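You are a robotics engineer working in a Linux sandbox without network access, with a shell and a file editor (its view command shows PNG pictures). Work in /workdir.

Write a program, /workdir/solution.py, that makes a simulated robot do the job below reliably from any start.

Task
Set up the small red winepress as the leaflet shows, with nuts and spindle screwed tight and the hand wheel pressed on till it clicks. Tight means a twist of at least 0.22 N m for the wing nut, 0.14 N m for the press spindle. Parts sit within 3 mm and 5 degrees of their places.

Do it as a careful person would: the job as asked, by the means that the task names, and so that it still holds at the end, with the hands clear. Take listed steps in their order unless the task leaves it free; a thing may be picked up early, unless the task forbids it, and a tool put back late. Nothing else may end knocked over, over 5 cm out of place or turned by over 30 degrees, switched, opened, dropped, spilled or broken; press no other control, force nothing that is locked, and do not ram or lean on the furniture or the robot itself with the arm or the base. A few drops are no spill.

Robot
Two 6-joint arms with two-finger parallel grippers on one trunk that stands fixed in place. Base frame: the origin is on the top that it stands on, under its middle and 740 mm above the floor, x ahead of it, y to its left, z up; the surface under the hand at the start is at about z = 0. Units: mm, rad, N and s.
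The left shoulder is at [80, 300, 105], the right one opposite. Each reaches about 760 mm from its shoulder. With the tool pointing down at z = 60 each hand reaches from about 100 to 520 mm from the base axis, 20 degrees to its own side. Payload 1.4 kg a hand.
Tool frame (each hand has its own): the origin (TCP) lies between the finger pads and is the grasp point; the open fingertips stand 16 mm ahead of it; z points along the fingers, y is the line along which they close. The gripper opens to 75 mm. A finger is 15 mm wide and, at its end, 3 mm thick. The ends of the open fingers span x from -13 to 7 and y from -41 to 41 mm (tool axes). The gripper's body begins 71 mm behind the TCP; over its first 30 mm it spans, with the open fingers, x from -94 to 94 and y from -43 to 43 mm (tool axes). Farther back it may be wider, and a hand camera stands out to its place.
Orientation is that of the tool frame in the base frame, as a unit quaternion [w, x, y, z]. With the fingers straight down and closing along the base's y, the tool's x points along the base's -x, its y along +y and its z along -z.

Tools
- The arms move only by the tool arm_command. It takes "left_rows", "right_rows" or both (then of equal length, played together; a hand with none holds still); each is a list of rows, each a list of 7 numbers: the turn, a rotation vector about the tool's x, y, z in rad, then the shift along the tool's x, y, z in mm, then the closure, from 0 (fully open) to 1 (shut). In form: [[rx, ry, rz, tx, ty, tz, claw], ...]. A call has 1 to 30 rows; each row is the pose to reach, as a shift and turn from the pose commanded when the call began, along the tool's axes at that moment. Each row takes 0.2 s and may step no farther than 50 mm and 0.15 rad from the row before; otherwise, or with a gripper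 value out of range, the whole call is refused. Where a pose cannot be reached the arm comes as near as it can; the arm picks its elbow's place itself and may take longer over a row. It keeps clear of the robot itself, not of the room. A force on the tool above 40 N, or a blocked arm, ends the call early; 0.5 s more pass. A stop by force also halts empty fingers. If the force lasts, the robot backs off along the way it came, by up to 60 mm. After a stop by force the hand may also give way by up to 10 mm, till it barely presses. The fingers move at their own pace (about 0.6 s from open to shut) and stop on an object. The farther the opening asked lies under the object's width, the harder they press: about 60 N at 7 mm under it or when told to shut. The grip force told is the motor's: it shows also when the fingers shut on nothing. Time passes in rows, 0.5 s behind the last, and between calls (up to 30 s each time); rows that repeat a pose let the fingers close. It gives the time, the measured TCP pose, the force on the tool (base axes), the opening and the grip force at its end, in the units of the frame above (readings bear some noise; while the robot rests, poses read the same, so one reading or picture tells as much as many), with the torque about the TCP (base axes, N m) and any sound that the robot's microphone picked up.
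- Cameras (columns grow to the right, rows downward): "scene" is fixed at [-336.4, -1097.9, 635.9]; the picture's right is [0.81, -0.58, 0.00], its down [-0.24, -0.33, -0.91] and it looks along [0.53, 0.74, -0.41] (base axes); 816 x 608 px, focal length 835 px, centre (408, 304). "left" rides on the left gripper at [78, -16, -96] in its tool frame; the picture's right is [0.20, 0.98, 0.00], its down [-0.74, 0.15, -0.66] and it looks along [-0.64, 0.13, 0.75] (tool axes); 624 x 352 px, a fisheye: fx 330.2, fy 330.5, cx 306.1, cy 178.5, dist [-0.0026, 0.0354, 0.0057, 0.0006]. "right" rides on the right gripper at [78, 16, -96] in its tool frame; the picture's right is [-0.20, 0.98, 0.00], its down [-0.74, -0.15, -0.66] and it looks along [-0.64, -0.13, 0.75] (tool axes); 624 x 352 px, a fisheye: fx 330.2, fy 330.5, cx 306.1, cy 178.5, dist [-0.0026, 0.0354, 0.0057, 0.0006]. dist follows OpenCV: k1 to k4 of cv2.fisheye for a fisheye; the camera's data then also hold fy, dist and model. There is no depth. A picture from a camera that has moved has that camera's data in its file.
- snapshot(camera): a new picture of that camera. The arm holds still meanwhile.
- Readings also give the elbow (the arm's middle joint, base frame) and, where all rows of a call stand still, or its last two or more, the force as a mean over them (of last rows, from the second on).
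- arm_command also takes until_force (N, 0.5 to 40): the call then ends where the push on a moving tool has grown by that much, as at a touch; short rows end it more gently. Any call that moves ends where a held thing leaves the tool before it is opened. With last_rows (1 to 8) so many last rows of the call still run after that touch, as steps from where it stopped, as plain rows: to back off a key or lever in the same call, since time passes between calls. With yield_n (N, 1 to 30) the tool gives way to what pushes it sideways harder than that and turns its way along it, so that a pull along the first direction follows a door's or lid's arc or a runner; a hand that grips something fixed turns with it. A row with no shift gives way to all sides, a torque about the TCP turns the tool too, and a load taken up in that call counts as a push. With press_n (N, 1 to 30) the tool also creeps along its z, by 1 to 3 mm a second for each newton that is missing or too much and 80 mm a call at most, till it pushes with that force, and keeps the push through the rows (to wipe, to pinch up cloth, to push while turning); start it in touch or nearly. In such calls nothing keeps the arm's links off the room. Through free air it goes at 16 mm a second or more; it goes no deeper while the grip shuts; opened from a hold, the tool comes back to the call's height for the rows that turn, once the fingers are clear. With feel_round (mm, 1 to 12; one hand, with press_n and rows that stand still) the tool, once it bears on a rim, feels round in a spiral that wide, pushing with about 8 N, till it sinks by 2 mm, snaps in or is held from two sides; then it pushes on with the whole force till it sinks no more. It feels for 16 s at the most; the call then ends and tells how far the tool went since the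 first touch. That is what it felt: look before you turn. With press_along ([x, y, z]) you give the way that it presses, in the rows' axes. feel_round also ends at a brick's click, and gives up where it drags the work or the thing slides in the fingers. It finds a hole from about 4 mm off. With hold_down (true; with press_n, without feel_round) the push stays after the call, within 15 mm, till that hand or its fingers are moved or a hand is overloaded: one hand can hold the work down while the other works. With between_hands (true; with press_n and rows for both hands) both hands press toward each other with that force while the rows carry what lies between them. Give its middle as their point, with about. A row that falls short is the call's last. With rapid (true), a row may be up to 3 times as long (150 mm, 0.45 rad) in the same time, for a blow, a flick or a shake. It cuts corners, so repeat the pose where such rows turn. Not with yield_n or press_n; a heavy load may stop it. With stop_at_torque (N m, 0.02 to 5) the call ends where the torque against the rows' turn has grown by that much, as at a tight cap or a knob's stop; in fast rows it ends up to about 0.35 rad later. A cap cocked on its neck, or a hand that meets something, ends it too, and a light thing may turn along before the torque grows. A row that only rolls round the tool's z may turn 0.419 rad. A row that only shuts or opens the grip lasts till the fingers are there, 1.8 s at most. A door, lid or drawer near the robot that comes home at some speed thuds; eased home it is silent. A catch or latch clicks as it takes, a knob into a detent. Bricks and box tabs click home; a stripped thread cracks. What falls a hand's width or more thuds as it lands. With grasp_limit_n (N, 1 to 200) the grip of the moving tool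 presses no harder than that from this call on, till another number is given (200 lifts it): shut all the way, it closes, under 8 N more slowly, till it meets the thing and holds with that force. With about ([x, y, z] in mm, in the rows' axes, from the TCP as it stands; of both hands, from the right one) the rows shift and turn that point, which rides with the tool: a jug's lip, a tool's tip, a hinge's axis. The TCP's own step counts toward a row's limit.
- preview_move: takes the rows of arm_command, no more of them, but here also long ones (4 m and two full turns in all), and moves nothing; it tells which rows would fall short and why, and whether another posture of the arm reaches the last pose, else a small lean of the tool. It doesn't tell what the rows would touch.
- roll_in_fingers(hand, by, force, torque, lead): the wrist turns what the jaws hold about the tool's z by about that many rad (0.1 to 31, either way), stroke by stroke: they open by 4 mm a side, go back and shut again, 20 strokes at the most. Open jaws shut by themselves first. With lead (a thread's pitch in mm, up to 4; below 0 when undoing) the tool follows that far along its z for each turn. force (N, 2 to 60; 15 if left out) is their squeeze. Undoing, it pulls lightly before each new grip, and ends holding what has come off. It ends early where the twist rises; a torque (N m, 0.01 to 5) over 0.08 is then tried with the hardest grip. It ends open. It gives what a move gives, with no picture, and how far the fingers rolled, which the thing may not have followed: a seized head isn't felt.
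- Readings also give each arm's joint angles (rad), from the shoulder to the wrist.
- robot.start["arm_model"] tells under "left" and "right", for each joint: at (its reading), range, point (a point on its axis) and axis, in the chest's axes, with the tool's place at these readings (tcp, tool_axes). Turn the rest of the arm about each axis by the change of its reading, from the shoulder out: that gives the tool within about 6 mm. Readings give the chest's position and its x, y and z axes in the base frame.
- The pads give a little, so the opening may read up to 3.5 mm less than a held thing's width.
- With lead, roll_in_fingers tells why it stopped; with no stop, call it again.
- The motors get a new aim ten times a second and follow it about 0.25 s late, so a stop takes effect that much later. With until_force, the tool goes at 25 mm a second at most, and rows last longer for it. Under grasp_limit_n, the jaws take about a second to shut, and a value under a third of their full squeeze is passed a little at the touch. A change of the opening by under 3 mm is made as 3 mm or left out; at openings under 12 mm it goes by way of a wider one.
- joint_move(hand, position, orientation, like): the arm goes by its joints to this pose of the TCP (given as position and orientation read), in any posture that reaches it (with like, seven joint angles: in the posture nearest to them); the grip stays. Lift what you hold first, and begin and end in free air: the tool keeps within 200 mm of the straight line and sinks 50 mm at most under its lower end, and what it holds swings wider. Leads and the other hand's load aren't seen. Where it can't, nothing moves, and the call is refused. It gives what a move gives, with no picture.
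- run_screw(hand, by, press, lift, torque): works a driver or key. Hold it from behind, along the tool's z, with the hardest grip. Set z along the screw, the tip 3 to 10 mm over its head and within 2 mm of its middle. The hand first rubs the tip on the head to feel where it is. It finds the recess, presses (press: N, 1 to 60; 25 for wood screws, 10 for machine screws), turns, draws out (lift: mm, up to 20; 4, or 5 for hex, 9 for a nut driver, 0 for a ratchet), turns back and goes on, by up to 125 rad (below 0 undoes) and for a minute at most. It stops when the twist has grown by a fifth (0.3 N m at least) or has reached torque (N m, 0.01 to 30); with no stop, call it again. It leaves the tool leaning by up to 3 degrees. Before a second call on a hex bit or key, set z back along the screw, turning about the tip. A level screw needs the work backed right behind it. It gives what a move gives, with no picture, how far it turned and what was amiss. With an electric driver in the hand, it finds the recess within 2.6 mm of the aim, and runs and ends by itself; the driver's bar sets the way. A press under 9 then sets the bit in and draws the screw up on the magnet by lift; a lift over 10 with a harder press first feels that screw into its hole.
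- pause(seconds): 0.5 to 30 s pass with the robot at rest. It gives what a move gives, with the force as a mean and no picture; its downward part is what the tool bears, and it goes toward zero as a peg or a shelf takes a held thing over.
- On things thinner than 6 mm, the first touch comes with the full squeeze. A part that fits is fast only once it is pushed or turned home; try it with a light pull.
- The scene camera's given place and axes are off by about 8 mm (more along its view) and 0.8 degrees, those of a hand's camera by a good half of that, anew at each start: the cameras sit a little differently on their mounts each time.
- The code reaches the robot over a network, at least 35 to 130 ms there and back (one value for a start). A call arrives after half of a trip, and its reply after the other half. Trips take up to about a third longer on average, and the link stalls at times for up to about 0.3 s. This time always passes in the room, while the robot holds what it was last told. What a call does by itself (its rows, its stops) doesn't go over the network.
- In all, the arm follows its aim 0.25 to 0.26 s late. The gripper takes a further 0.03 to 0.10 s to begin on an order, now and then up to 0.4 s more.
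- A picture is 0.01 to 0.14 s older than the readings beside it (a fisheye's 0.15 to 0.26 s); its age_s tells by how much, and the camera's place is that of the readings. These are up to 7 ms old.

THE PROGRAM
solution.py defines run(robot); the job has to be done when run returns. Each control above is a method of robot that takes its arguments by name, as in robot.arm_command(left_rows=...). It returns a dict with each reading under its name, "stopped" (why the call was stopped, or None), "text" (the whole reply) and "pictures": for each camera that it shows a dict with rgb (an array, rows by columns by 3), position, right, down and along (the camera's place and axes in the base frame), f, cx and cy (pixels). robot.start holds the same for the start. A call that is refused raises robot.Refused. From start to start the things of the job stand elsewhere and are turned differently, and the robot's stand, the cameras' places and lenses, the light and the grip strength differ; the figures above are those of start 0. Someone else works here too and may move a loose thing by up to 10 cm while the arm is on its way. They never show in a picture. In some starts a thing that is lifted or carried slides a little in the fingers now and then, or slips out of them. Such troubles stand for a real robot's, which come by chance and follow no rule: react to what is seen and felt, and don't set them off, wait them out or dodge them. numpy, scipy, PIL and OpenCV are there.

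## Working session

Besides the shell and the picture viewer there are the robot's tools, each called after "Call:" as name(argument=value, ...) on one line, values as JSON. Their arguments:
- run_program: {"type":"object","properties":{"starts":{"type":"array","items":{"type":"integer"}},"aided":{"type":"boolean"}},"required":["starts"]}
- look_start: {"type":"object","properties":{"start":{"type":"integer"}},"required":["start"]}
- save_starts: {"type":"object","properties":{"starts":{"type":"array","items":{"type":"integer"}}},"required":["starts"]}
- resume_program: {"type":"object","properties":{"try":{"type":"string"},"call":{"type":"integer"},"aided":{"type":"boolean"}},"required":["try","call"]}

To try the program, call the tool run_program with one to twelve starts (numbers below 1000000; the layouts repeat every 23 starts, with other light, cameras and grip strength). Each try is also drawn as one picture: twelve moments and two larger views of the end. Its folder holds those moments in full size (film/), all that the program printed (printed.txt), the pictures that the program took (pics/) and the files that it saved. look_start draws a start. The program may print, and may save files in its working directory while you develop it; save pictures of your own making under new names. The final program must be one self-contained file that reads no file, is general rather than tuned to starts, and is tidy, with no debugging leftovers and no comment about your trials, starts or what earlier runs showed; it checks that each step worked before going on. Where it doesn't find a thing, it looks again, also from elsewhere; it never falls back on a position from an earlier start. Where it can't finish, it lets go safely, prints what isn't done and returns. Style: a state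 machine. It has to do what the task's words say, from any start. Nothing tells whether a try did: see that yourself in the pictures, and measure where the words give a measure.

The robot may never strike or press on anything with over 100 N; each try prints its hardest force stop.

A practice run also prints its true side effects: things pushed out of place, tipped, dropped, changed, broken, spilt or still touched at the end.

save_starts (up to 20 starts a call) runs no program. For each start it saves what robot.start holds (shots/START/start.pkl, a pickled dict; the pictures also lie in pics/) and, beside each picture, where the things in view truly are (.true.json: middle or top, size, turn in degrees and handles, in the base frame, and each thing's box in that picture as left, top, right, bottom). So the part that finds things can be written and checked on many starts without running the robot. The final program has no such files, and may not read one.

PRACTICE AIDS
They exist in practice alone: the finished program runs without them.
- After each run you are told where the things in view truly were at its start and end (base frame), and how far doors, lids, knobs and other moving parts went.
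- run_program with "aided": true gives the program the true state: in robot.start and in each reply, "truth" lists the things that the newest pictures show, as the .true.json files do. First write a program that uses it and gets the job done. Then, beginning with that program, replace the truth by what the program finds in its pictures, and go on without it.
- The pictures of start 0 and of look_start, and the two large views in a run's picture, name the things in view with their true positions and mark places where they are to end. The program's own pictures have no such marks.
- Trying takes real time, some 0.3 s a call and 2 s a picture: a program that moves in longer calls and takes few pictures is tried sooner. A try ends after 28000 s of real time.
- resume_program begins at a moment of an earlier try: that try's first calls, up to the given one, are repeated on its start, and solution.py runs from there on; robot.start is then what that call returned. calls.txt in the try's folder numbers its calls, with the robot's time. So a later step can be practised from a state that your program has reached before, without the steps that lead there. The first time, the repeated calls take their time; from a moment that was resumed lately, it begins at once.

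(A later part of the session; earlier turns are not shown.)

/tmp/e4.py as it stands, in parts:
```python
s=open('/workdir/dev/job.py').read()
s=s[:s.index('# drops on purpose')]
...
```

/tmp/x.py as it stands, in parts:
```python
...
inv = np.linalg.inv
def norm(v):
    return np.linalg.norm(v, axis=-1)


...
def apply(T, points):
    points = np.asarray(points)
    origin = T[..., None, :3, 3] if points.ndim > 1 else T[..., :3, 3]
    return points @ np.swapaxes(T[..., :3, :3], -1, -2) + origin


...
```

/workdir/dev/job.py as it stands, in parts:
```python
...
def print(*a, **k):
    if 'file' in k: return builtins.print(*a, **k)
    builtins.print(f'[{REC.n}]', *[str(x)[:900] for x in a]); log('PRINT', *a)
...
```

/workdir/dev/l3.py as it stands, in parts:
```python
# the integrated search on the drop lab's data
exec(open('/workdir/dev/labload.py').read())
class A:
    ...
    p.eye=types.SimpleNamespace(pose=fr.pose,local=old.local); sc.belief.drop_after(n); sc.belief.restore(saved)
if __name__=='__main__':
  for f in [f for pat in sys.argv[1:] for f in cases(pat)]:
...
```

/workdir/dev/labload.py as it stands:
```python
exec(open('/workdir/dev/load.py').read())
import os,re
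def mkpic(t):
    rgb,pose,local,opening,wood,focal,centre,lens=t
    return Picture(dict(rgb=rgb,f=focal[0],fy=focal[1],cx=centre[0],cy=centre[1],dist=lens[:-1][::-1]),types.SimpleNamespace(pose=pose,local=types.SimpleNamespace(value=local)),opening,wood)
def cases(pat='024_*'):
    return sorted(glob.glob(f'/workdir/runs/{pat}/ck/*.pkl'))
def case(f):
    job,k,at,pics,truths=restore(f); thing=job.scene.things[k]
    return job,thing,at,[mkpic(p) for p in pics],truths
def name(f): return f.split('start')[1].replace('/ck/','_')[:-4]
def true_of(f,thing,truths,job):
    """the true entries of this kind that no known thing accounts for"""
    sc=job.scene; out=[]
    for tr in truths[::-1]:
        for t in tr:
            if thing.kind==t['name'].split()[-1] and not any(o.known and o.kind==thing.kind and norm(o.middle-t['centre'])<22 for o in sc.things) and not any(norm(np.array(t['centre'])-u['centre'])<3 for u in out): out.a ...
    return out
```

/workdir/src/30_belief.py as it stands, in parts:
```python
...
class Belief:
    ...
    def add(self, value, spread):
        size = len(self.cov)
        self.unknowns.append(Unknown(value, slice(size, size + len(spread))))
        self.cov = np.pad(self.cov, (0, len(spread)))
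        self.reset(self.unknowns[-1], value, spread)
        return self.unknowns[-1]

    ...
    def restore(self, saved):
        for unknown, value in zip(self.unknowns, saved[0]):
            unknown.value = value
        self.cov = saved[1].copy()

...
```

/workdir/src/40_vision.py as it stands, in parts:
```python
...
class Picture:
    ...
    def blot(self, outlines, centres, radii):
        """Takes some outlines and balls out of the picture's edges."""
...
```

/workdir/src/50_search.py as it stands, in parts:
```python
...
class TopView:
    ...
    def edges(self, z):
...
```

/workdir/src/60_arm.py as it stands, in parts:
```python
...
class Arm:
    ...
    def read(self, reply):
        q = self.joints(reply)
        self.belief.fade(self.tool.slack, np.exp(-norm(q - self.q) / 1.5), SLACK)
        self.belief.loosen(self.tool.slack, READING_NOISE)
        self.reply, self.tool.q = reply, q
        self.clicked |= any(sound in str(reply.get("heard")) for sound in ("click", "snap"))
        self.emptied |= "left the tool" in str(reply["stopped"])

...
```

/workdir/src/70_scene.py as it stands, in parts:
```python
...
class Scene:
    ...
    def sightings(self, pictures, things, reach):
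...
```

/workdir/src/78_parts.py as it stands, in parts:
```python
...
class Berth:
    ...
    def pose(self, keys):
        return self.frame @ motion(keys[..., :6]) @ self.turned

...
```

View /workdir/v/a.png

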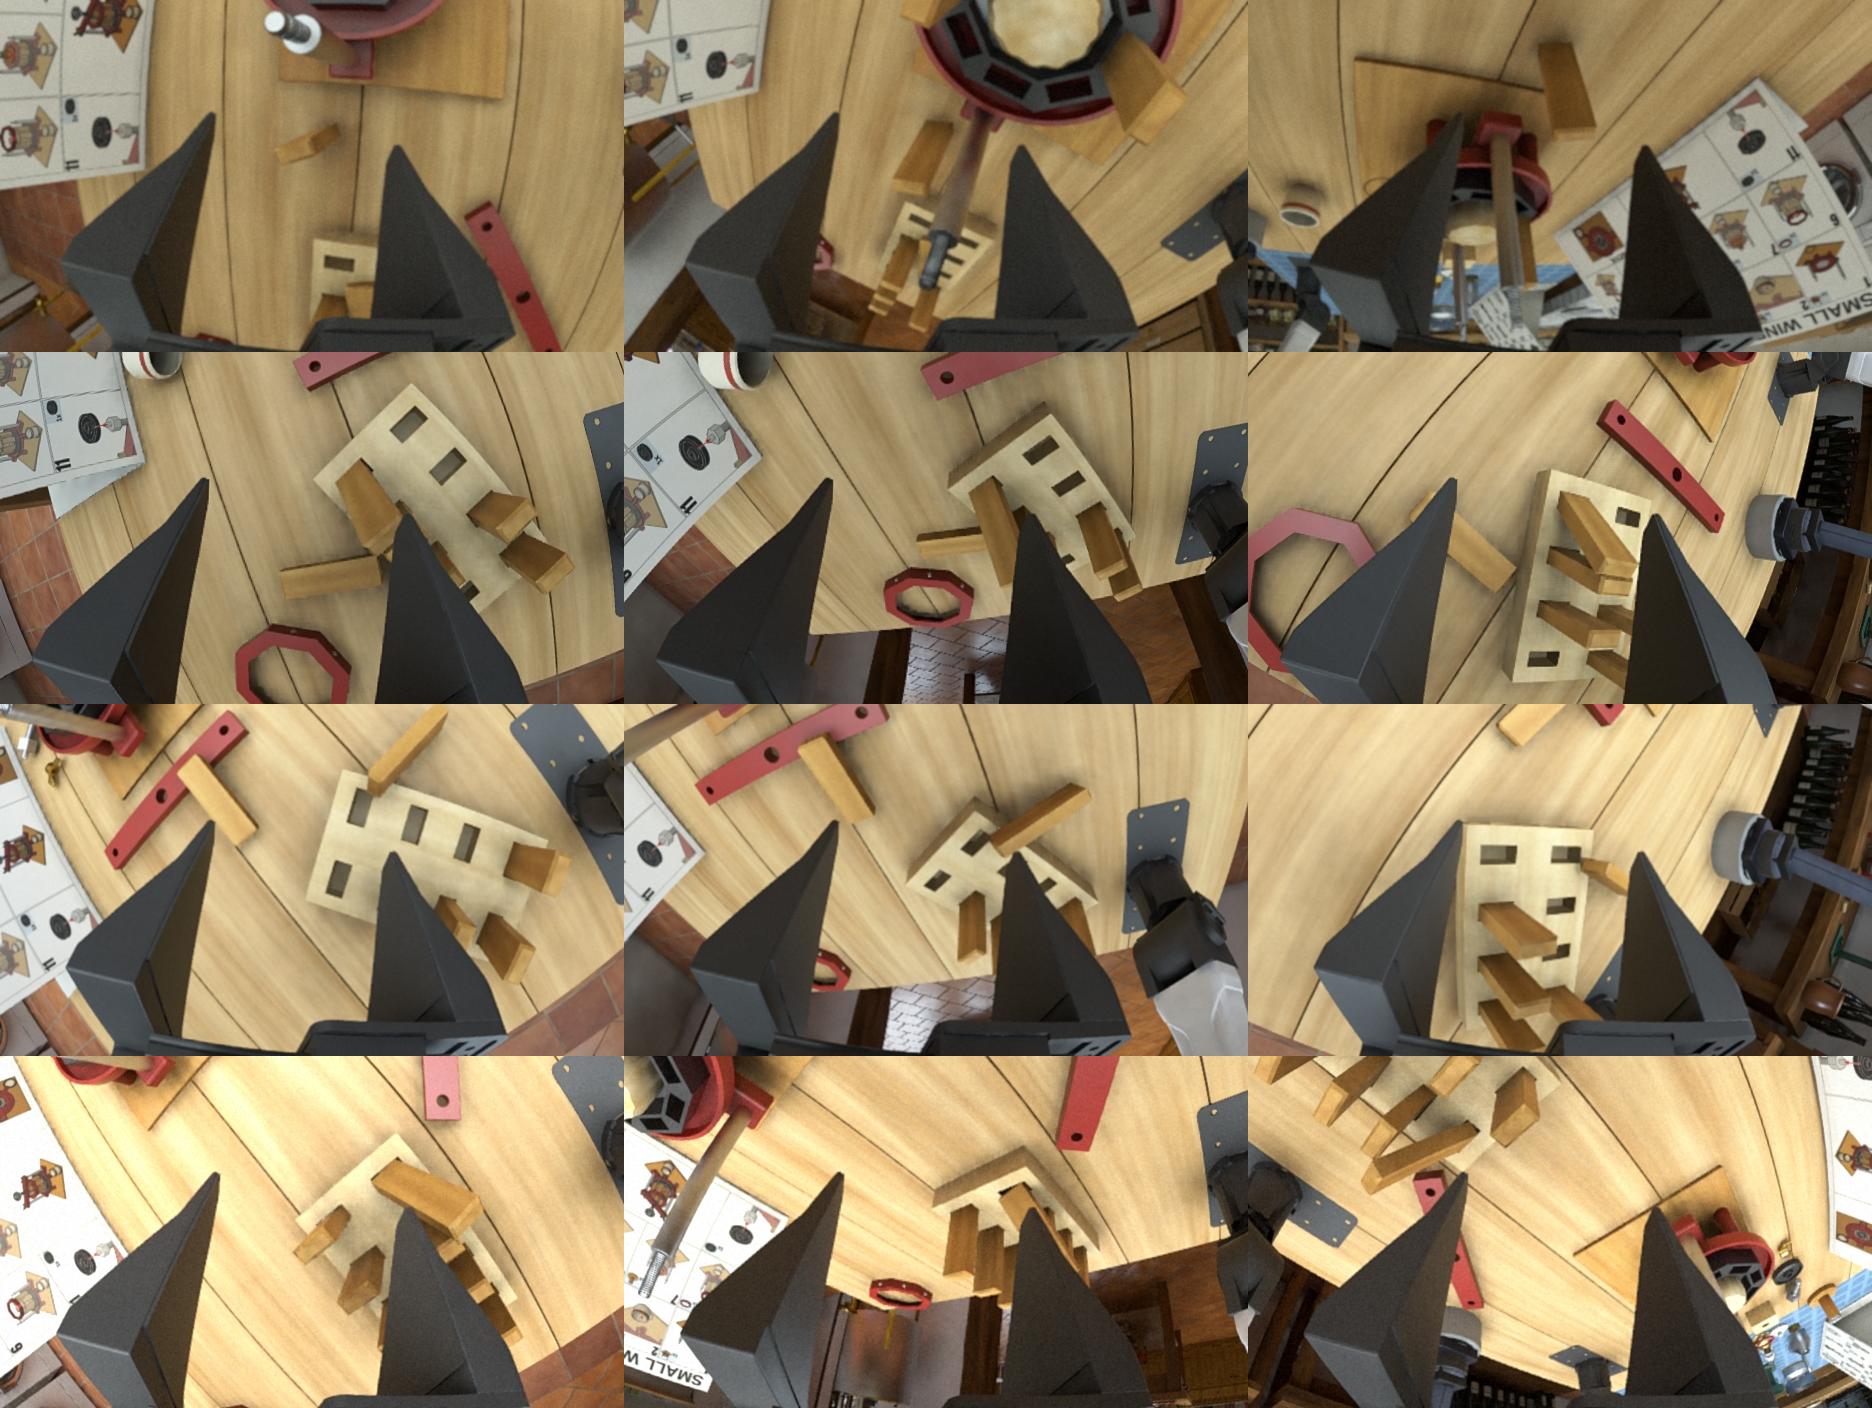

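```bash
cd /workdir; cat src/40_vision.py; sed -n 1,110p src/20_shapes.py
```

```text
# ---------------------------------------------------------------------------
# Pictures: projection, edges and features
# ---------------------------------------------------------------------------

NUDGE = np.array([0.05] * 3 + [2e-4] * 3)
NUDGES = motion(np.diag(NUDGE))
EDGE_BIAS = 0.5
OPPONENT_COLOURS = np.float32([[0.33, 0.8, 0.3], [0.33, -0.8, 0.3], [0.33, 0, -0.6]])


def hidden(points, triangles, slack=1.0):
    """Which points lie behind a triangle, as seen from the origin."""
    if not len(triangles) or not len(points):
        return np.zeros(len(points), bool)
    sides = np.cross(triangles, np.roll(triangles, -1, 1))
    volume = (sides[:, 0] * triangles[:, 2]).sum(1)
    sides, volume = np.float32(sides[volume < 0]), np.float32(volume[volume < 0])
    rays = np.float32(points * (1 - slack / norm(points))[:, None])
    a, b, c = (rays @ sides[:, k].T for k in range(3))
    return ((np.maximum(np.maximum(a, b), c) <= 0) & (a + b + c < volume)).any(1)


def cone(middle, radius):
    """Half the angle under which a ball is seen from the origin."""
    return np.arcsin(np.minimum(1, radius / norm(middle)))


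def sample(image, uv, how=cv2.INTER_LINEAR):
    return cv2.remap(image, np.float32(uv), None, how, borderMode=cv2.BORDER_REPLICATE)


def colour_gradients(rgb):
    """The gradients of three opponent colours, and how large noise makes them."""
    colours = cv2.GaussianBlur(np.float32(rgb), (0, 0), 0.6) @ OPPONENT_COLOURS
    gx, gy = cv2.Sobel(colours, -1, 1, 0) / 8, cv2.Sobel(colours, -1, 0, 1) / 8
    return gx, gy, 0.7 + 0.012 * cv2.blur(colours[..., 0], (9, 9))


def edge_maps(gx, gy, noise):
    """For eight directions of the normal: how surely an edge runs through each pixel."""
    xx, xy, yy = (np.einsum("ijk,ijk->ij", a, b) / noise ** 2 for a, b in ((gx, gx), (gx, gy), (gy, gy)))
    maps = []
    for angle in np.arange(8) * np.pi / 8:
        c, s = float(np.cos(angle)), float(np.sin(angle))
        across = np.abs(c * c * xx + 2 * c * s * xy + s * s * yy)
        edge = np.maximum(0, np.sqrt(across) - 2 * np.sqrt(np.abs(xx + yy - across))) ** 2
        maps.append(edge / (edge + 6))
    return maps


def tints(rgb):
    """Redness, yellowness and brightness, on a log scale."""
    return np.log(np.float32(rgb) + 20) @ np.float32([[1, 0, 0], [-1, 1, 1], [0, -1, 0]])


def normal_index(tangent):
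    return np.rint(heading(tangent) * 8 / np.pi + 4).astype(int) % 8


class Picture:
    """A picture of a hand's fisheye camera. `eye` is its frame, `wood` the table's tint in that camera."""

    def __init__(self, data, eye, opening, wood):
        self.rgb, self.eye, self.opening, self.wood = data["rgb"], eye, opening, wood
        self.focal = np.array([data["f"], data["fy"]])
        self.centre = np.array([data["cx"], data["cy"]])
        self.lens = np.r_[np.asarray(data["dist"], float)[::-1], 1]
        self.size = np.array(self.rgb.shape[1::-1])
        self.gx, self.gy, self.noise = colour_gradients(self.rgb)
        self.unblotted, self.screens = np.ones(self.noise.shape, np.float32), []
        self.place_gripper()

    def place_gripper(self):
        self.gripper = apply(inv(self.eye.local.value), gripper_triangles(self.opening))

    def project(self, points):
        r = np.hypot(points[..., 0], points[..., 1]) + 1e-9
        angle = np.arctan2(r, points[..., 2])
        scale = angle * np.polyval(self.lens, angle ** 2) / r
        return points[..., :2] * scale[..., None] * self.focal + self.centre

    def rays(self, uv):
        xy = (uv - self.centre) / self.focal
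        angle = r = norm(xy)[..., None] + 1e-9
        for _ in range(8):
            angle = r / np.polyval(self.lens, angle ** 2)
        return np.concatenate([xy / r * np.sin(angle), np.cos(angle)], -1)

    def inside(self, uv, border=3):
        return ((uv > border) & (uv < self.size - 1 - border)).all(-1)

    def shows(self, points, screens):
        """Which points, given in the camera's frame, are in the picture and behind none of the screens."""
        shown = self.inside(self.project(points))
        for triangles in screens:
            shown[shown] = ~hidden(points[shown], triangles)
        return shown

    def screens_for(self, middle, radius):
        """The triangles that may hide a ball; `screens` lists the middle, radius and triangles of things."""
        return [self.gripper] + [triangles for centre, size, triangles in self.screens
                                 if angle_between(middle, centre) < cone(middle, radius) + cone(centre, size)]

    def blot(self, outlines, centres, radii):
        """Takes some outlines and balls out of the picture's edges."""
        for edges in outlines:
            along = edges.across[:, ::-1] * [2.5, -2.5]
            cv2.polylines(self.unblotted, np.int32(8 * np.stack([edges.uv - along, edges.uv + along], 1)), False, 0, 4, shift=3)
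        for (u, v), size in zip(self.project(centres), self.focal[0] * cone(centres, radii)):
            cv2.circle(self.unblotted, (int(u), int(v)), int(size), 0, -1)
        self.gx, self.gy = self.gx * self.unblotted[..., None], self.gy * self.unblotted[..., None]

    def tints_at(self, points):
        return tints(sample(self.rgb, self.project(points)[None])[0]) if len(points) else np.zeros((0, 3))

    def against_wood(self, tint):
        """A tint less the wood's, free of the camera's colour cast and saturation."""
        return (tint - self.wood) / [self.wood[1] + self.wood[0], self.wood[1] + self.wood[0], 1]

    def open_pixels(self):
        """An image that is 0 where the gripper is in the way and 1 elsewhere."""
        mask = np.ones(self.rgb.shape[:2], np.float32)
        corners = self.gripper[(self.gripper[..., 2] > 1).all(1)]
        along = np.linspace(0, 1, 6)[:, None]
        rims = corners[:, :, None] * (1 - along) + np.roll(corners, -1, 1)[:, :, None] * along
        for rim in self.project(rims).reshape(len(corners), -1, 2):
            cv2.fillPoly(mask, [np.int32(np.rint(rim))], 0)
        return cv2.erode(mask, np.ones((7, 7)), borderValue=0)

    def features(self):
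        """Rays and descriptors of SIFT features off the gripper."""
        grey = cv2.createCLAHE(2.0, (6, 4)).apply(cv2.cvtColor(self.rgb, cv2.COLOR_RGB2GRAY))
        sift = cv2.SIFT_create(1500, contrastThreshold=0.015)
        points, descriptors = sift.detectAndCompute(grey, np.uint8(self.open_pixels()))
        if len(points) < 2:
            return np.zeros((0, 3)), np.zeros((0, 128))
        uv = np.array([point.pt for point in points]) - 0.25
        return self.rays(uv), np.sqrt(descriptors / descriptors.sum(1, keepdims=True))


def outline(shape, T, step):
    """Points, `step` radians apart, on the edges that show from the origin, with their tangents and edge numbers."""
    facing = (shape.normals * (inv(T)[:3, 3] - shape.ends[:, :1])).sum(2) > 0
    ends = shape.ends[(facing[:, 0] != facing[:, 1]) | (shape.sharp & facing[:, 0])]
    seen = apply(T, ends)
    lengths = norm(unit(seen[:, 0]) - unit(seen[:, 1])) / step
    total = np.r_[0, np.cumsum(lengths)]
    at = np.arange(0.5, total[-1])
    edge = np.searchsorted(total, at) - 1
    tangents = ends[edge, 1] - ends[edge, 0]
    points = ends[edge, 0] + ((at - total[edge]) / lengths[edge])[:, None] * tangents
    shown = ~hidden(apply(T, points), apply(T, shape.triangles))
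    return points[shown], unit(tangents[shown]), edge[shown]


class Edges:
    """The outline of a shape in a picture, with the picture's edges near each of its points."""

    def __init__(self, picture, shape, T, screens, reach):
        self.picture = picture
        points, tangents, lines = outline(shape, T, 4 / picture.focal[0])
        seen = apply(T, points)
        shown = picture.shows(seen, screens)
        self.points, self.tangents, self.lines = points[shown], tangents[shown], lines[shown]
        self.count = len(self.points)
        self.share = self.count / max(len(points), 1)
        if self.count:
            self.uv = picture.project(seen[shown])
            along = unit(picture.project(apply(T, self.points + 0.1 * self.tangents)) - self.uv)
            self.across = along[:, ::-1] * [1, -1]
            self.collect(along, reach)

    def collect(self, along, reach):
        """Keeps the four strongest edges on the normal of each point."""
        picture, steps = self.picture, span(reach, 0.5)
        lines = self.uv[:, None] + steps[:, None] * self.across[:, None]
        gx, gy = (sum(sample(g, lines + k * along[:, None], cv2.INTER_CUBIC) for k in (-1, 0, 1)) / 3
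                  for g in (picture.gx, picture.gy))
        slope, skew = (norm(gx * d[:, :1, None] + gy * d[:, 1:, None]) for d in (self.across, along))
        strength = np.maximum(0, slope - 1.5 * skew) / sample(picture.noise, lines)
        a, b, c = slope[:, :-2], slope[:, 1:-1], slope[:, 2:]
        strength = strength[:, 1:-1] * ((b >= a) & (b > c))
        places = steps[1:-1] + 0.25 * (a - c) / np.minimum(a - 2 * b + c, -1e-6)
        best = np.argsort(-strength, 1)[:, :4]
        strength = np.take_along_axis(strength, best, 1)
        self.found = np.take_along_axis(places, best, 1).clip(-reach, reach)
        self.trust = strength ** 2 / (strength ** 2 + 4) * np.sqrt(strength / (strength[:, :1] + 1e-6))

    def offsets(self, T):
        return ((self.picture.project(apply(T, self.points)) - self.uv) * self.across).sum(-1)

    def agreement(self, T, blur):
        """For each point, how well an edge of the picture lies on it."""
        misses = self.found - self.offsets(T)[..., None]
        return (self.trust * np.exp(-0.5 * (misses / blur) ** 2)).max(-1)

    def pull(self, T, blur):
        """Information and gradient for a small motion of the shape in its own axes."""
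        offsets = self.offsets(T)
        misses = self.found - offsets[:, None]
        shares = self.trust * np.exp(-0.5 * (misses / blur) ** 2)
        total = shares.sum(1)
        miss = (shares * misses).sum(1) / (total + 1e-9)
        J = (self.offsets(T @ NUDGES) - offsets) / NUDGE[:, None]
        weights = total / (total + 0.15) / blur ** 2
        weighted = J * weights
        shared = np.array([np.bincount(self.lines, row) for row in weighted])
        weighted -= (shared / (np.bincount(self.lines, weights) + EDGE_BIAS ** -2))[:, self.lines] * weights
        damping = np.eye(6) + weighted @ J.T @ self.common_error(T)
        return np.linalg.solve(damping, weighted @ J.T), np.linalg.solve(damping, weighted @ miss)

    def common_error(self, T):
        """The covariance of errors that all points share, which their number doesn't lessen."""
        middle = self.points.mean(0)
        sight = middle - inv(T)[:3, 3]
        sideways = 0.2 * norm(sight) / self.picture.focal[0]
        turning = sideways / (norm(self.points - middle).mean() + 1)
        cov = np.diag([sideways ** 2] * 3 + [turning ** 2] * 3)
        cov[:3, :3] += np.outer(sight, sight) * turning ** 2
        carry = adjoint(shift(*middle))
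        return carry @ cov @ carry.T


class Overlap:
    """Features that two pictures share."""

    def __init__(self, first, second, features):
        self.eyes = first.eye, second.eye
        (rays_a, a), (rays_b, b) = features[first], features[second]
        self.rays = np.zeros((2, 0, 3))
        if len(a) and len(b):
            likeness = a @ b.T
            match, top = likeness.argmax(1), np.partition(likeness, -2, 1)[:, -2:]
            mutual = likeness.argmax(0)[match] == np.arange(len(a))
            good = mutual & (1 - top[:, 1] < 0.6 * (1 - top[:, 0])) & (top[:, 1] > 0.85)
            self.rays = np.stack([rays_a[good], rays_b[match[good]]])

    def geometry(self, A, B):
        """Per feature: the pixels by which its rays miss each other, where they cross and how sharply."""
        a, b = (rays @ np.swapaxes(T[..., :3, :3], -1, -2) for rays, T in zip(self.rays, (A, B)))
        start = A[..., None, :3, 3]
        baseline = B[..., None, :3, 3] - start
        ta, tb, ab = np.cross(baseline, a), np.cross(baseline, b), np.cross(a, b)
        miss = 330 * (ta * b).sum(-1) / np.sqrt((ta * ta + tb * tb).sum(-1) + 1e-9)
        depth = (tb * ab).sum(-1) / ((ab * ab).sum(-1) + 1e-12)
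        return miss, start + depth[..., None] * a, np.where(depth > 100, norm(ab), 0)

    def term(self, blur):
        A, B = (eye.pose for eye in self.eyes)
        miss, _, crossing = self.geometry(A, B)
        J = np.concatenate([(self.geometry(*moved)[0] - miss) / NUDGE[:, None]
                            for moved in ((NUDGES @ A, B), (A, NUDGES @ B))])
        weighted = J * (crossing > 0) / (1 + (miss / blur) ** 2 / 2) ** 2 / blur ** 2
        return np.concatenate([eye.jacobian() for eye in self.eyes]), weighted @ J.T, -weighted @ miss

    def points(self):
        miss, points, crossing = self.geometry(*(eye.pose for eye in self.eyes))
        return points[(np.abs(miss) < 0.8) & (crossing > 0.2)]
# ---------------------------------------------------------------------------
# Shapes of the parts and of the gripper
# ---------------------------------------------------------------------------

def polygon(radius, z, corners, at=(0, 0)):
    """A level regular polygon. Up to eight corners, the radius is that of its flats."""
    a = (np.arange(corners) + 0.5) * 2 * np.pi / corners
    r = radius / np.cos(np.pi / corners) if corners <= 8 else radius
    return np.c_[at[0] + r * np.cos(a), at[1] + r * np.sin(a), np.full(corners, float(z))]


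def rectangle(a, b, z, at=(0, 0)):
    return np.array([(a, b, z), (-a, b, z), (-a, -b, z), (a, -b, z)], float) + [*at, 0]


class Shape:
    """A rigid body: triangles that hide things, edges that show, solids to keep clear of."""

    def __init__(self):
        self.triangles = np.zeros((0, 3, 3))
        self.ends = np.zeros((0, 2, 3))
        self.normals = np.zeros((0, 2, 3))
        self.sharp = np.zeros(0, bool)
        self.solids = []

    def middle(self):
        return (self.ends.min((0, 1)) + self.ends.max((0, 1))) / 2

    def radius(self):
        return norm(self.ends - self.middle).max()

    def skin(self):
        """Points spread evenly over the surface."""
        a, b, c = np.swapaxes(self.triangles, 0, 1)
        areas = np.cumsum(norm(np.cross(b - a, c - a)))
        faces = np.searchsorted(areas, (np.arange(150) + 0.5) / 150 * areas[-1])
        return np.einsum("pk,pkd->pd", np.random.default_rng(0).dirichlet([1, 1, 1], 150), self.triangles[faces])

    def add_edges(self, a, b, n1, n2, sharp):
        self.ends = np.r_[self.ends, np.stack([a, b], 1)]
        self.normals = np.r_[self.normals, np.stack([n1 + 0 * a, n2 + 0 * a], 1)]
        self.sharp = np.r_[self.sharp, sharp | np.zeros(len(a), bool)]

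    def loft(self, rings, closed=False, T=np.eye(4), unseen=()):
        """Skins a stack of rings; the last joins the first if closed, else both get a lid."""
        rings = apply(T, np.array(rings, float))
        if closed:
            low, high = rings, np.roll(rings, -1, 0)
        else:
            first, last = (0 * ring + ring.mean(0) for ring in rings[[0, -1]])
            low, high = np.r_[[first], rings], np.r_[rings, [last]]
        low_next, high_next = np.roll(low, -1, 1), np.roll(high, -1, 1)
        normals = unit(np.cross(high_next - low, high - low_next))
        faces = np.r_[np.stack([low, low_next, high_next], 2), np.stack([low, high_next, high], 2)]
        faces = faces.reshape(-1, 3, 3)
        areas = norm(np.cross(faces[:, 1] - faces[:, 0], faces[:, 2] - faces[:, 0]))
        self.triangles = np.r_[self.triangles, faces[areas > 1e-6]]
        for k, ring in enumerate(rings):
            n1, n2 = normals[[k - 1, k] if closed else [k, k + 1]]
            if k not in unseen:
                self.add_edges(ring, np.roll(ring, -1, 0), n1, n2, (n1 * n2).sum(1) < 0.85)
        for a, b, n1 in zip(low, high, normals):
            n2 = np.roll(n1, 1, 0)
            if np.ptp(n1, axis=0).max() > 0.05:
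                self.add_edges(a, b, n1, n2, (n1 * n2).sum(1) < 0.85)
        return self

    def lathe(self, profile, corners=24, at=(0, 0), closed=False, unseen=()):
        self.loft([polygon(r, z, corners, at) for r, z in profile], closed, unseen=unseen)
        return self

    def box(self, a, b, z0, z1, at=(0, 0), T=np.eye(4)):
        self.loft([rectangle(a, b, z0, at), rectangle(a, b, z1, at)], T=T)
        return self.brick(a, b, z0, z1, at, T)

    def mark(self, ring, T=np.eye(4)):
        """A line on a face that looks up, such as the rim of a hole."""
        ring = apply(T, ring)
        self.add_edges(ring, np.roll(ring, -1, 0), T[:3, 2], T[:3, 2], True)
        return self

    def brick(self, a, b, z0, z1, at=(0, 0), T=np.eye(4)):
        self.solids.append((inv(T @ shift(*at, (z0 + z1) / 2)), np.array([a, b, (z1 - z0) / 2]), None))
        return self

    def tube(self, r0, r1, z0, z1, at=(0, 0)):
        r0 = r0 or -r1
        half = np.array([r1 - r0, z1 - z0]) / 2
        self.solids.append((inv(shift(*at, (z0 + z1) / 2)), half, (r0 + r1) / 2))
        return self

    def distance(self, points):
        """Signed distance of points, in the shape's frame, from its solids."""
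        nearest = np.inf
        for into, half, radius in self.solids:
            p = points @ into[:3, :3].T + into[:3, 3]
            if radius is not None:
                p = np.stack([np.hypot(p[..., 0], p[..., 1]) - radius, p[..., 2]], -1)
            out = np.abs(p) - half
            nearest = np.minimum(nearest, norm(np.maximum(out, 0)) + np.minimum(out.max(-1), 0))
        return nearest


POST_Y, SHOULDER_Z, STUD_TOP = 90.0, 166.3, 192.0
TRAY_FLOOR, PLATE_TOP, BOARD_TOP, WEB_TOP = 56.0, 60.0, 6.0, 9.0
BEAKER_SPOT, SPOT_TOP = (-90.0, -90.0), 7.0
SLOT_RADIUS, RING_HEIGHT, STAVE_LENGTH = 47.4, 22.0, 90.0
```

```bash
cd /workdir; cp -r src /tmp/src_025; sed -n 1,75p src/10_geometry.py | grep -v '^$' | head -90; cat dev/load.py | head -40; nproc; free -g | head -2
```

```text
import enum
import functools
import itertools
import types
import typing
import cv2
import numpy as np
from scipy.sparse.csgraph import dijkstra
from scipy.spatial.transform import Rotation
# ---------------------------------------------------------------------------
# Rigid motions (4 x 4 matrices in mm; most functions also take stacks of them)
# ---------------------------------------------------------------------------
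UP = np.array([0.0, 0.0, 1.0])
DEG = np.pi / 180
inv = np.linalg.inv
def norm(v):
    return np.linalg.norm(v, axis=-1)
def unit(v):
    return v / (norm(v)[..., None] + 1e-12)
def shift(x=0.0, y=0.0, z=0.0):
    x, y, z = np.broadcast_arrays(x, y, z)
    T = np.tile(np.eye(4), x.shape + (1, 1))
    T[..., 0, 3], T[..., 1, 3], T[..., 2, 3] = x, y, z
    return T
def turn(axis, angle):
    angle = np.asarray(angle, float)
    i, j = (axis + 1) % 3, (axis + 2) % 3
    T = np.tile(np.eye(4), angle.shape + (1, 1))
    T[..., i, i] = T[..., j, j] = np.cos(angle)
    T[..., j, i], T[..., i, j] = np.sin(angle), -np.sin(angle)
    return T
def motion(v):
    """The motion of a six-vector: shift, then rotation vector."""
    v = np.asarray(v, float)
    T = shift(v[..., 0], v[..., 1], v[..., 2])
    R = Rotation.from_rotvec(np.array(v[..., 3:]).reshape(-1, 3)).as_matrix()
    T[..., :3, :3] = R.reshape(v.shape[:-1] + (3, 3))
    return T
def six_vector(T):
    w = Rotation.from_matrix(T[..., :3, :3].reshape(-1, 3, 3)).as_rotvec()
    return np.concatenate([T[..., :3, 3], w.reshape(T.shape[:-2] + (3,))], -1)
def apply(T, points):
    points = np.asarray(points)
    origin = T[..., None, :3, 3] if points.ndim > 1 else T[..., :3, 3]
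    return points @ np.swapaxes(T[..., :3, :3], -1, -2) + origin
def adjoint(T):
    """Carries a small motion (a six-vector) from T's frame into its parent's."""
    R = T[:3, :3]
    return np.block([[R, np.cross(T[:3, 3], R.T).T], [np.zeros((3, 3)), R]])
def about(point, T):
    """The motion T, carried out about a point."""
    return shift(*point) @ T @ shift(*-np.asarray(point, float))
import glob, pickle, sys, time
for _f in sorted(glob.glob('/workdir/src/*.py')): exec(compile(open(_f).read(), _f, 'exec'))
np.set_printoptions(precision=2, suppress=True, linewidth=200)
def readlog(run):
    run = '/workdir/runs/' + run
    with open(run + '/log.pkl', 'rb') as f:
        while True:
            try: n, k, r = pickle.load(f)
            except Exception: return
            if isinstance(r, dict):
                for p in (r.get('pictures') or {}).values(): p['rgb'] = cv2.imdecode(p['rgb'], 1)
            yield n, k, r
def crop(im, cx, cy, w, h, z, lab='', gain=1.0):
    M = np.float32([[z, 0, -(cx - w / 2) * z + (z - 1) / 2], [0, z, -(cy - h / 2) * z + (z - 1) / 2]])
    o = cv2.warpAffine(im, M, (int(w * z), int(h * z)), flags=cv2.INTER_CUBIC)
    if gain != 1: o = (255 * (o / 255.) ** (1 / gain)).astype(np.uint8)
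    o = np.ascontiguousarray(o[..., ::-1]); cv2.putText(o, str(lab), (3, 16), 0, .55, (0, 255, 255), 2); return o
def grid(ims, cols, out='/workdir/v/a.png', scale=1):
    h = max(i.shape[0] for i in ims); w = max(i.shape[1] for i in ims); rows = -(-len(ims) // cols); S = np.zeros((rows * h, cols * w, 3), np.uint8)
    for k, i in enumerate(ims): r, c = divmod(k, cols); S[r * h:r * h + i.shape[0], c * w:c * w + i.shape[1]] = i
    cv2.imwrite(out, S if scale == 1 else cv2.resize(S, None, fx=scale, fy=scale, interpolation=cv2.INTER_AREA))
class Replay:
    class Refused(Exception): pass
    class End(BaseException): pass
    def __init__(s, run, stop=1e9):
        s.it = readlog(run); s.start = next(s.it)[2]; s.truth = {}; s.n = 0; s.stop = stop; s.note(s.start)
    def note(s, r):
        for t in r.get('truth') or []: s.truth[(t['name'].split()[-1], *t['centre'][:2])] = t
    def __getattr__(s, name):
        if name.startswith('__'): raise AttributeError(name)
        def call(**k):
            s.n += 1
            n, k0, r = next(s.it, (None,) * 3)
            if n != name or s.n > s.stop: raise s.End(f'call {s.n}: {name} vs {n}')
            if isinstance(r, str): raise s.Refused(r)
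            s.note(r); return r
        return call
def draw(pic, items, z=2, gain=1.2, box=None, lab=''):
    x0, y0, w, h = box or (0, 0, *pic.size); im = crop(pic.rgb, x0 + w / 2, y0 + h / 2, w, h, z, lab, gain)
    for i, (sh, T) in enumerate(items):
2
               total        used        free      shared  buff/cache   available
Mem:               3           0           3           0           0           3
```

```bash
cd /workdir; cat > dev/sw0.py <<'EOF'
exec(open('/workdir/dev/labload.py').read())
def ldcase(f):
    sc,k,areas,pics,truths=restore(f); thing=sc.things[k]
    out=[]
    for tr in truths[::-1]:
        for t in tr:
            if thing.kind==t['name'].split()[-1] and not any(o.known and o.kind==thing.kind and norm(o.middle-t['centre'])<26 for o in sc.things) and not any(norm(np.array(t['centre'])-u['centre'])<3 for u in out): out.append(t)
    return sc,thing,areas,pics,out
def prep(sc,pics):
    P=[mkpic(p) for p in pics]
    known=[t for t in sc.things if t.known]
    for p in P:
        into=inv(p.eye.pose)
        outlines=[s.edges for s in sc.sightings([p],known,1) if s.edges.count]
        balls=np.concatenate([a.balls()[:2 if norm(a.eye.pose[:3,3]-p.eye.pose[:3,3])<450 and a.wood is p.wood else None] for a in sc.arms])
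        p.blot(outlines,apply(into,balls[:,:3]),balls[:,3])
        p.screens=[(apply(into,t.middle),t.shape.radius,apply(into@t.pose,t.shape.triangles)) for t in known]
    return P
def ldname(f): return f.split('start')[1].replace('/ld/','_')[:-4]
def ldfile(n): return glob.glob(f'/workdir/runs/*_start{n.split("_")[0]}/ld/{n.split("_")[1]}.pkl')[-1]
if __name__=='__main__':
    seen=set(); L=[]
    for f in sorted(glob.glob('/workdir/runs/025_*/ld/*.pkl')):
        sc,thing,areas,pics,tr=ldcase(f)
        if len(pics)!=3 or len(areas)!=1 or np.ptp(areas[0],axis=0)[0]<300: continue
        mid=areas[0].mean(0); tr=[t for t in tr if np.abs(np.array(t['centre'][:2])-mid).max()<190]
        if not tr: continue
        key=(f.split('/')[3],thing.kind,str([t['centre'] for t in tr]))
        if key in seen: continue
        seen.add(key); L.append(ldname(f)); print(ldname(f),thing.kind,mid.round(),[(t['centre'],t['tilt']) for t in tr])
    open('v/cases.txt','w').write(' '.join(L))
EOF
export OMP_NUM_THREADS=1 OPENBLAS_NUM_THREADS=1; timeout 550 python3 dev/sw0.py | sed 's/\.0//g' | cut -c1-120
```

```text
105_0097 ring [493. 454.] [([499, 473, 11], 0)]
105_0154 parcel [485. 192.] [([506, 260, 18], 0)]
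105_0187 parcel [457. 262.] [([478, 259, 18], 0)]
105_0248 stave [377. 497.] [([442, 497, 6], 90)]
105_0476 stave [361. 418.] [([402, 443, 21], 102), ([430, 525, 15], 80)]
105_0629 stave [378. 479.] [([406, 438, 6], 90), ([430, 537, 13], 83)]
105_0662 stave [157. 595.] [([164, 592, 6], 90)]
105_0718 stave [361. 418.] [([430, 537, 13], 83)]
105_0983 hoop [531. 635.] [([564, 652, 9], 0)]
105_1015 hoop [554. 492.] [([565, 529, 9], 0)]
105_1076 plunger [457. 112.] [([517, 57, 45], 26)]
105_1140 yoke [232. 432.] [([211, 435, 7], 0)]
106_0067 beaker [425. 115.] [([441, 140, 24], 12)]
106_0142 ring [528. 549.] [([526, 548, 11], 0)]
106_0173 ring [530. 404.] [([526, 427, 20], 9)]
107_0069 beaker [161. 117.] [([146, 111, 20], 0)]
107_0341 ring [521. 435.] [([519, 456, 11], 0)]
107_0404 parcel [339.  64.] [([333, 23, 18], 0)]
107_0471 stave [355. 548.] [([321, 563, 32], 90)]
107_0631 stave [396. 346.] [([379, 392, 45], 0)]
107_0787 stave [358. 434.] [([379, 392, 45], 0), ([274, 427, 6], 90)]
107_1482 hoop [568. 600.] [([539, 664, 9], 0)]
107_1541 plunger [381.  61.] [([420, 5, 46], 33)]
107_1625 yoke [269. 148.] [([244, 118, 14], 0)]
108_0058 beaker [ 325. -486.] [([265, -463, 20], 0)]
108_0089 beaker [ 291. -440.] [([324, -474, 25], 88)]
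108_0126 beaker [421. -18.] [([427, -17, 25], 88)]
108_0280 beaker [384.  77.] [([409, 56, 25], 88)]
108_0332 ring [508. 157.] [([515, 213, 11], 0)]
108_0386 parcel [ 343. -287.] [([335, -320, 18], 0)]
108_0615 stave [334. 275.] [([355, 266, 6], 90)]
108_0718 stave [337. 151.] [([300, 211, 60], 30)]
108_0868 stave [284. 233.] [([287, 235, 51], 7), ([300, 211, 60], 30)]
108_1008 stave [283. 236.] [([284, 240, 51], 7), ([293, 224, 69], 22)]
108_1092 stave [247. 152.] [([169, 121, 21], 81)]
108_1173 stave [282. 239.] [([169, 121, 21], 81), ([285, 241, 51], 0), ([290, 229, 71], 0)]
108_1270 stave [280. 243.] [([169, 121, 21], 81), ([283, 245, 51], 6), ([287, 235, 71], 8)]
108_1351 stave [287. 233.] [([169, 121, 21], 81), ([288, 235, 51], 0), ([293, 224, 71], 0)]
108_1462 stave [289. 218.] [([169, 121, 21], 81), ([288, 235, 51], 0), ([304, 111, 19], 106)]
108_1571 stave [414. 174.] [([417, 172, 6], 90), ([288, 235, 51], 0), ([304, 111, 19], 106)]
109_0384 ring [450. 176.] [([536, 179, 11], 0)]
109_0416 ring [457. 101.] [([450, 153, 11], 0)]
109_0475 parcel [ 329. -359.] [([304, -374, 18], 0)]
109_0731 stave [291. -48.] [([343, 51, 6], 90)]
109_0826 stave [366. 117.] [([266, 96, 21], 80)]
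109_0933 stave [305. 109.] [([378, 180, 6], 90)]
109_1087 stave [318. 339.] [([314, 344, 6], 90)]
109_1176 stave [352. 357.] [([313, 343, 6], 90), ([347, 363, 6], 90)]
109_1367 stave [318. 339.] [([181, 261, 51], 6), ([347, 363, 6], 90)]
109_1667 hoop [524. 197.] [([521, 263, 9], 0)]
109_1728 plunger [ 515. -397.] [([585, -464, 33], 0)]
109_1771 plunger [ 348. -117.] [([353, -109, 94], 0)]
110_0068 beaker [ 262. -313.] [([217, -356, 20], 0)]
110_0336 ring [464. -13.] [([473, 35, 20], 8)]
110_0390 parcel [ 535. -317.] [([553, -378, 18], 0)]
110_0460 stave [352. 103.] [([330, 88, 14], 79)]
110_0569 stave [268. 134.] [([181, 167, 28], 110)]
110_0780 stave [331.  87.] [([172, 277, 51], 0), ([177, 160, 27], 109), ([244, 270, 51], 0), ([325, 88, 21], 79)]
110_0805 stave [329.  96.] [([172, 277, 51], 0), ([177, 160, 27], 109), ([244, 270, 51], 0), ([342, 89, 14], 79)]
110_0853 stave [ 257. -356.] [([302, -346, 6], 90)]
110_1235 stave [268. 134.] [([172, 276, 51], 0), ([176, 159, 27], 109), ([221, 306, 51], 0), ([244, 269, 51], 0)]
111_0068 beaker [ 291. -339.] [([269, -357, 20], 0)]
111_0362 ring [528.  72.] [([512, 111, 11], 0)]
111_0418 parcel [ 454. -157.] [([491, -248, 32], 1), ([491, -248, 18], 0)]
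111_0475 stave [359.  60.] [([412, 88, 6], 90)]
111_0562 stave [416.  57.] [([298, 67, 13], 90)]
111_0672 stave [411. 148.] [([513, 175, 6], 90)]
111_0983 stave [173. -91.] [([157, -163, 6], 90), ([160, -92, 12], 90)]
111_1709 hoop [549. 145.] [([530, 210, 9], 0)]
112_0298 ring [451. 121.] [([481, 156, 11], 0)]
112_0352 parcel [ 337. -352.] [([274, -396, 29], 90)]
112_0584 stave [326.  23.] [([398, 30, 6], 90)]
112_0702 stave [267.  65.] [([165, 84, 6], 90)]
112_0870 stave [226.  31.] [([218, 142, 6], 90), ([164, 84, 6], 90)]
112_0986 stave [230. 394.] [([255, 393, 6], 90)]
113_0060 beaker [ 490. -231.] [([478, -317, 20], 0)]
113_0091 beaker [ 338. -338.] [([405, -347, 27], 25)]
113_0168 ring [216. -60.] [([175, -46, 15], 4)]
114_0069 beaker [ 313. -370.] [([331, -443, 25], 88)]
114_0096 beaker [ 354. -499.] [([362, -468, 25], 88)]
114_0129 beaker [ 230. -348.] [([223, -349, 25], 88)]
114_0335 ring [476.  30.] [([487, 62, 11], 0)]
114_0395 parcel [ 413. -233.] [([415, -267, 18], 0)]
114_0455 stave [302. 123.] [([250, 209, 62], 36)]
114_0704 stave [302. 123.] [([258, 275, 51], 0), ([260, 236, 51], 7), ([250, 209, 62], 36), ([316, 277, 51], 0)]
114_0937 stave [317. 181.] [([228, 211, 62], 35), ([272, 142, 6], 90)]
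114_1027 stave [253. 246.] [([229, 252, 51], 0), ([241, 206, 51], 6), ([201, 155, 28], 99)]
114_1130 stave [261. 257.] [([237, 216, 51], 0), ([199, 158, 28], 99), ([272, 313, 51], 0)]
114_1232 stave [257. 263.] [([236, 222, 51], 6), ([196, 164, 27], 98), ([273, 322, 51], 0)]
114_1321 stave [275. 143.] [([236, 222, 51], 6), ([196, 164, 27], 98), ([273, 322, 51], 0), ([273, 133, 6], 90)]
114_1551 stave [262. 261.] [([236, 221, 51], 6), ([195, 164, 27], 98), ([272, 322, 51], 0)]
```

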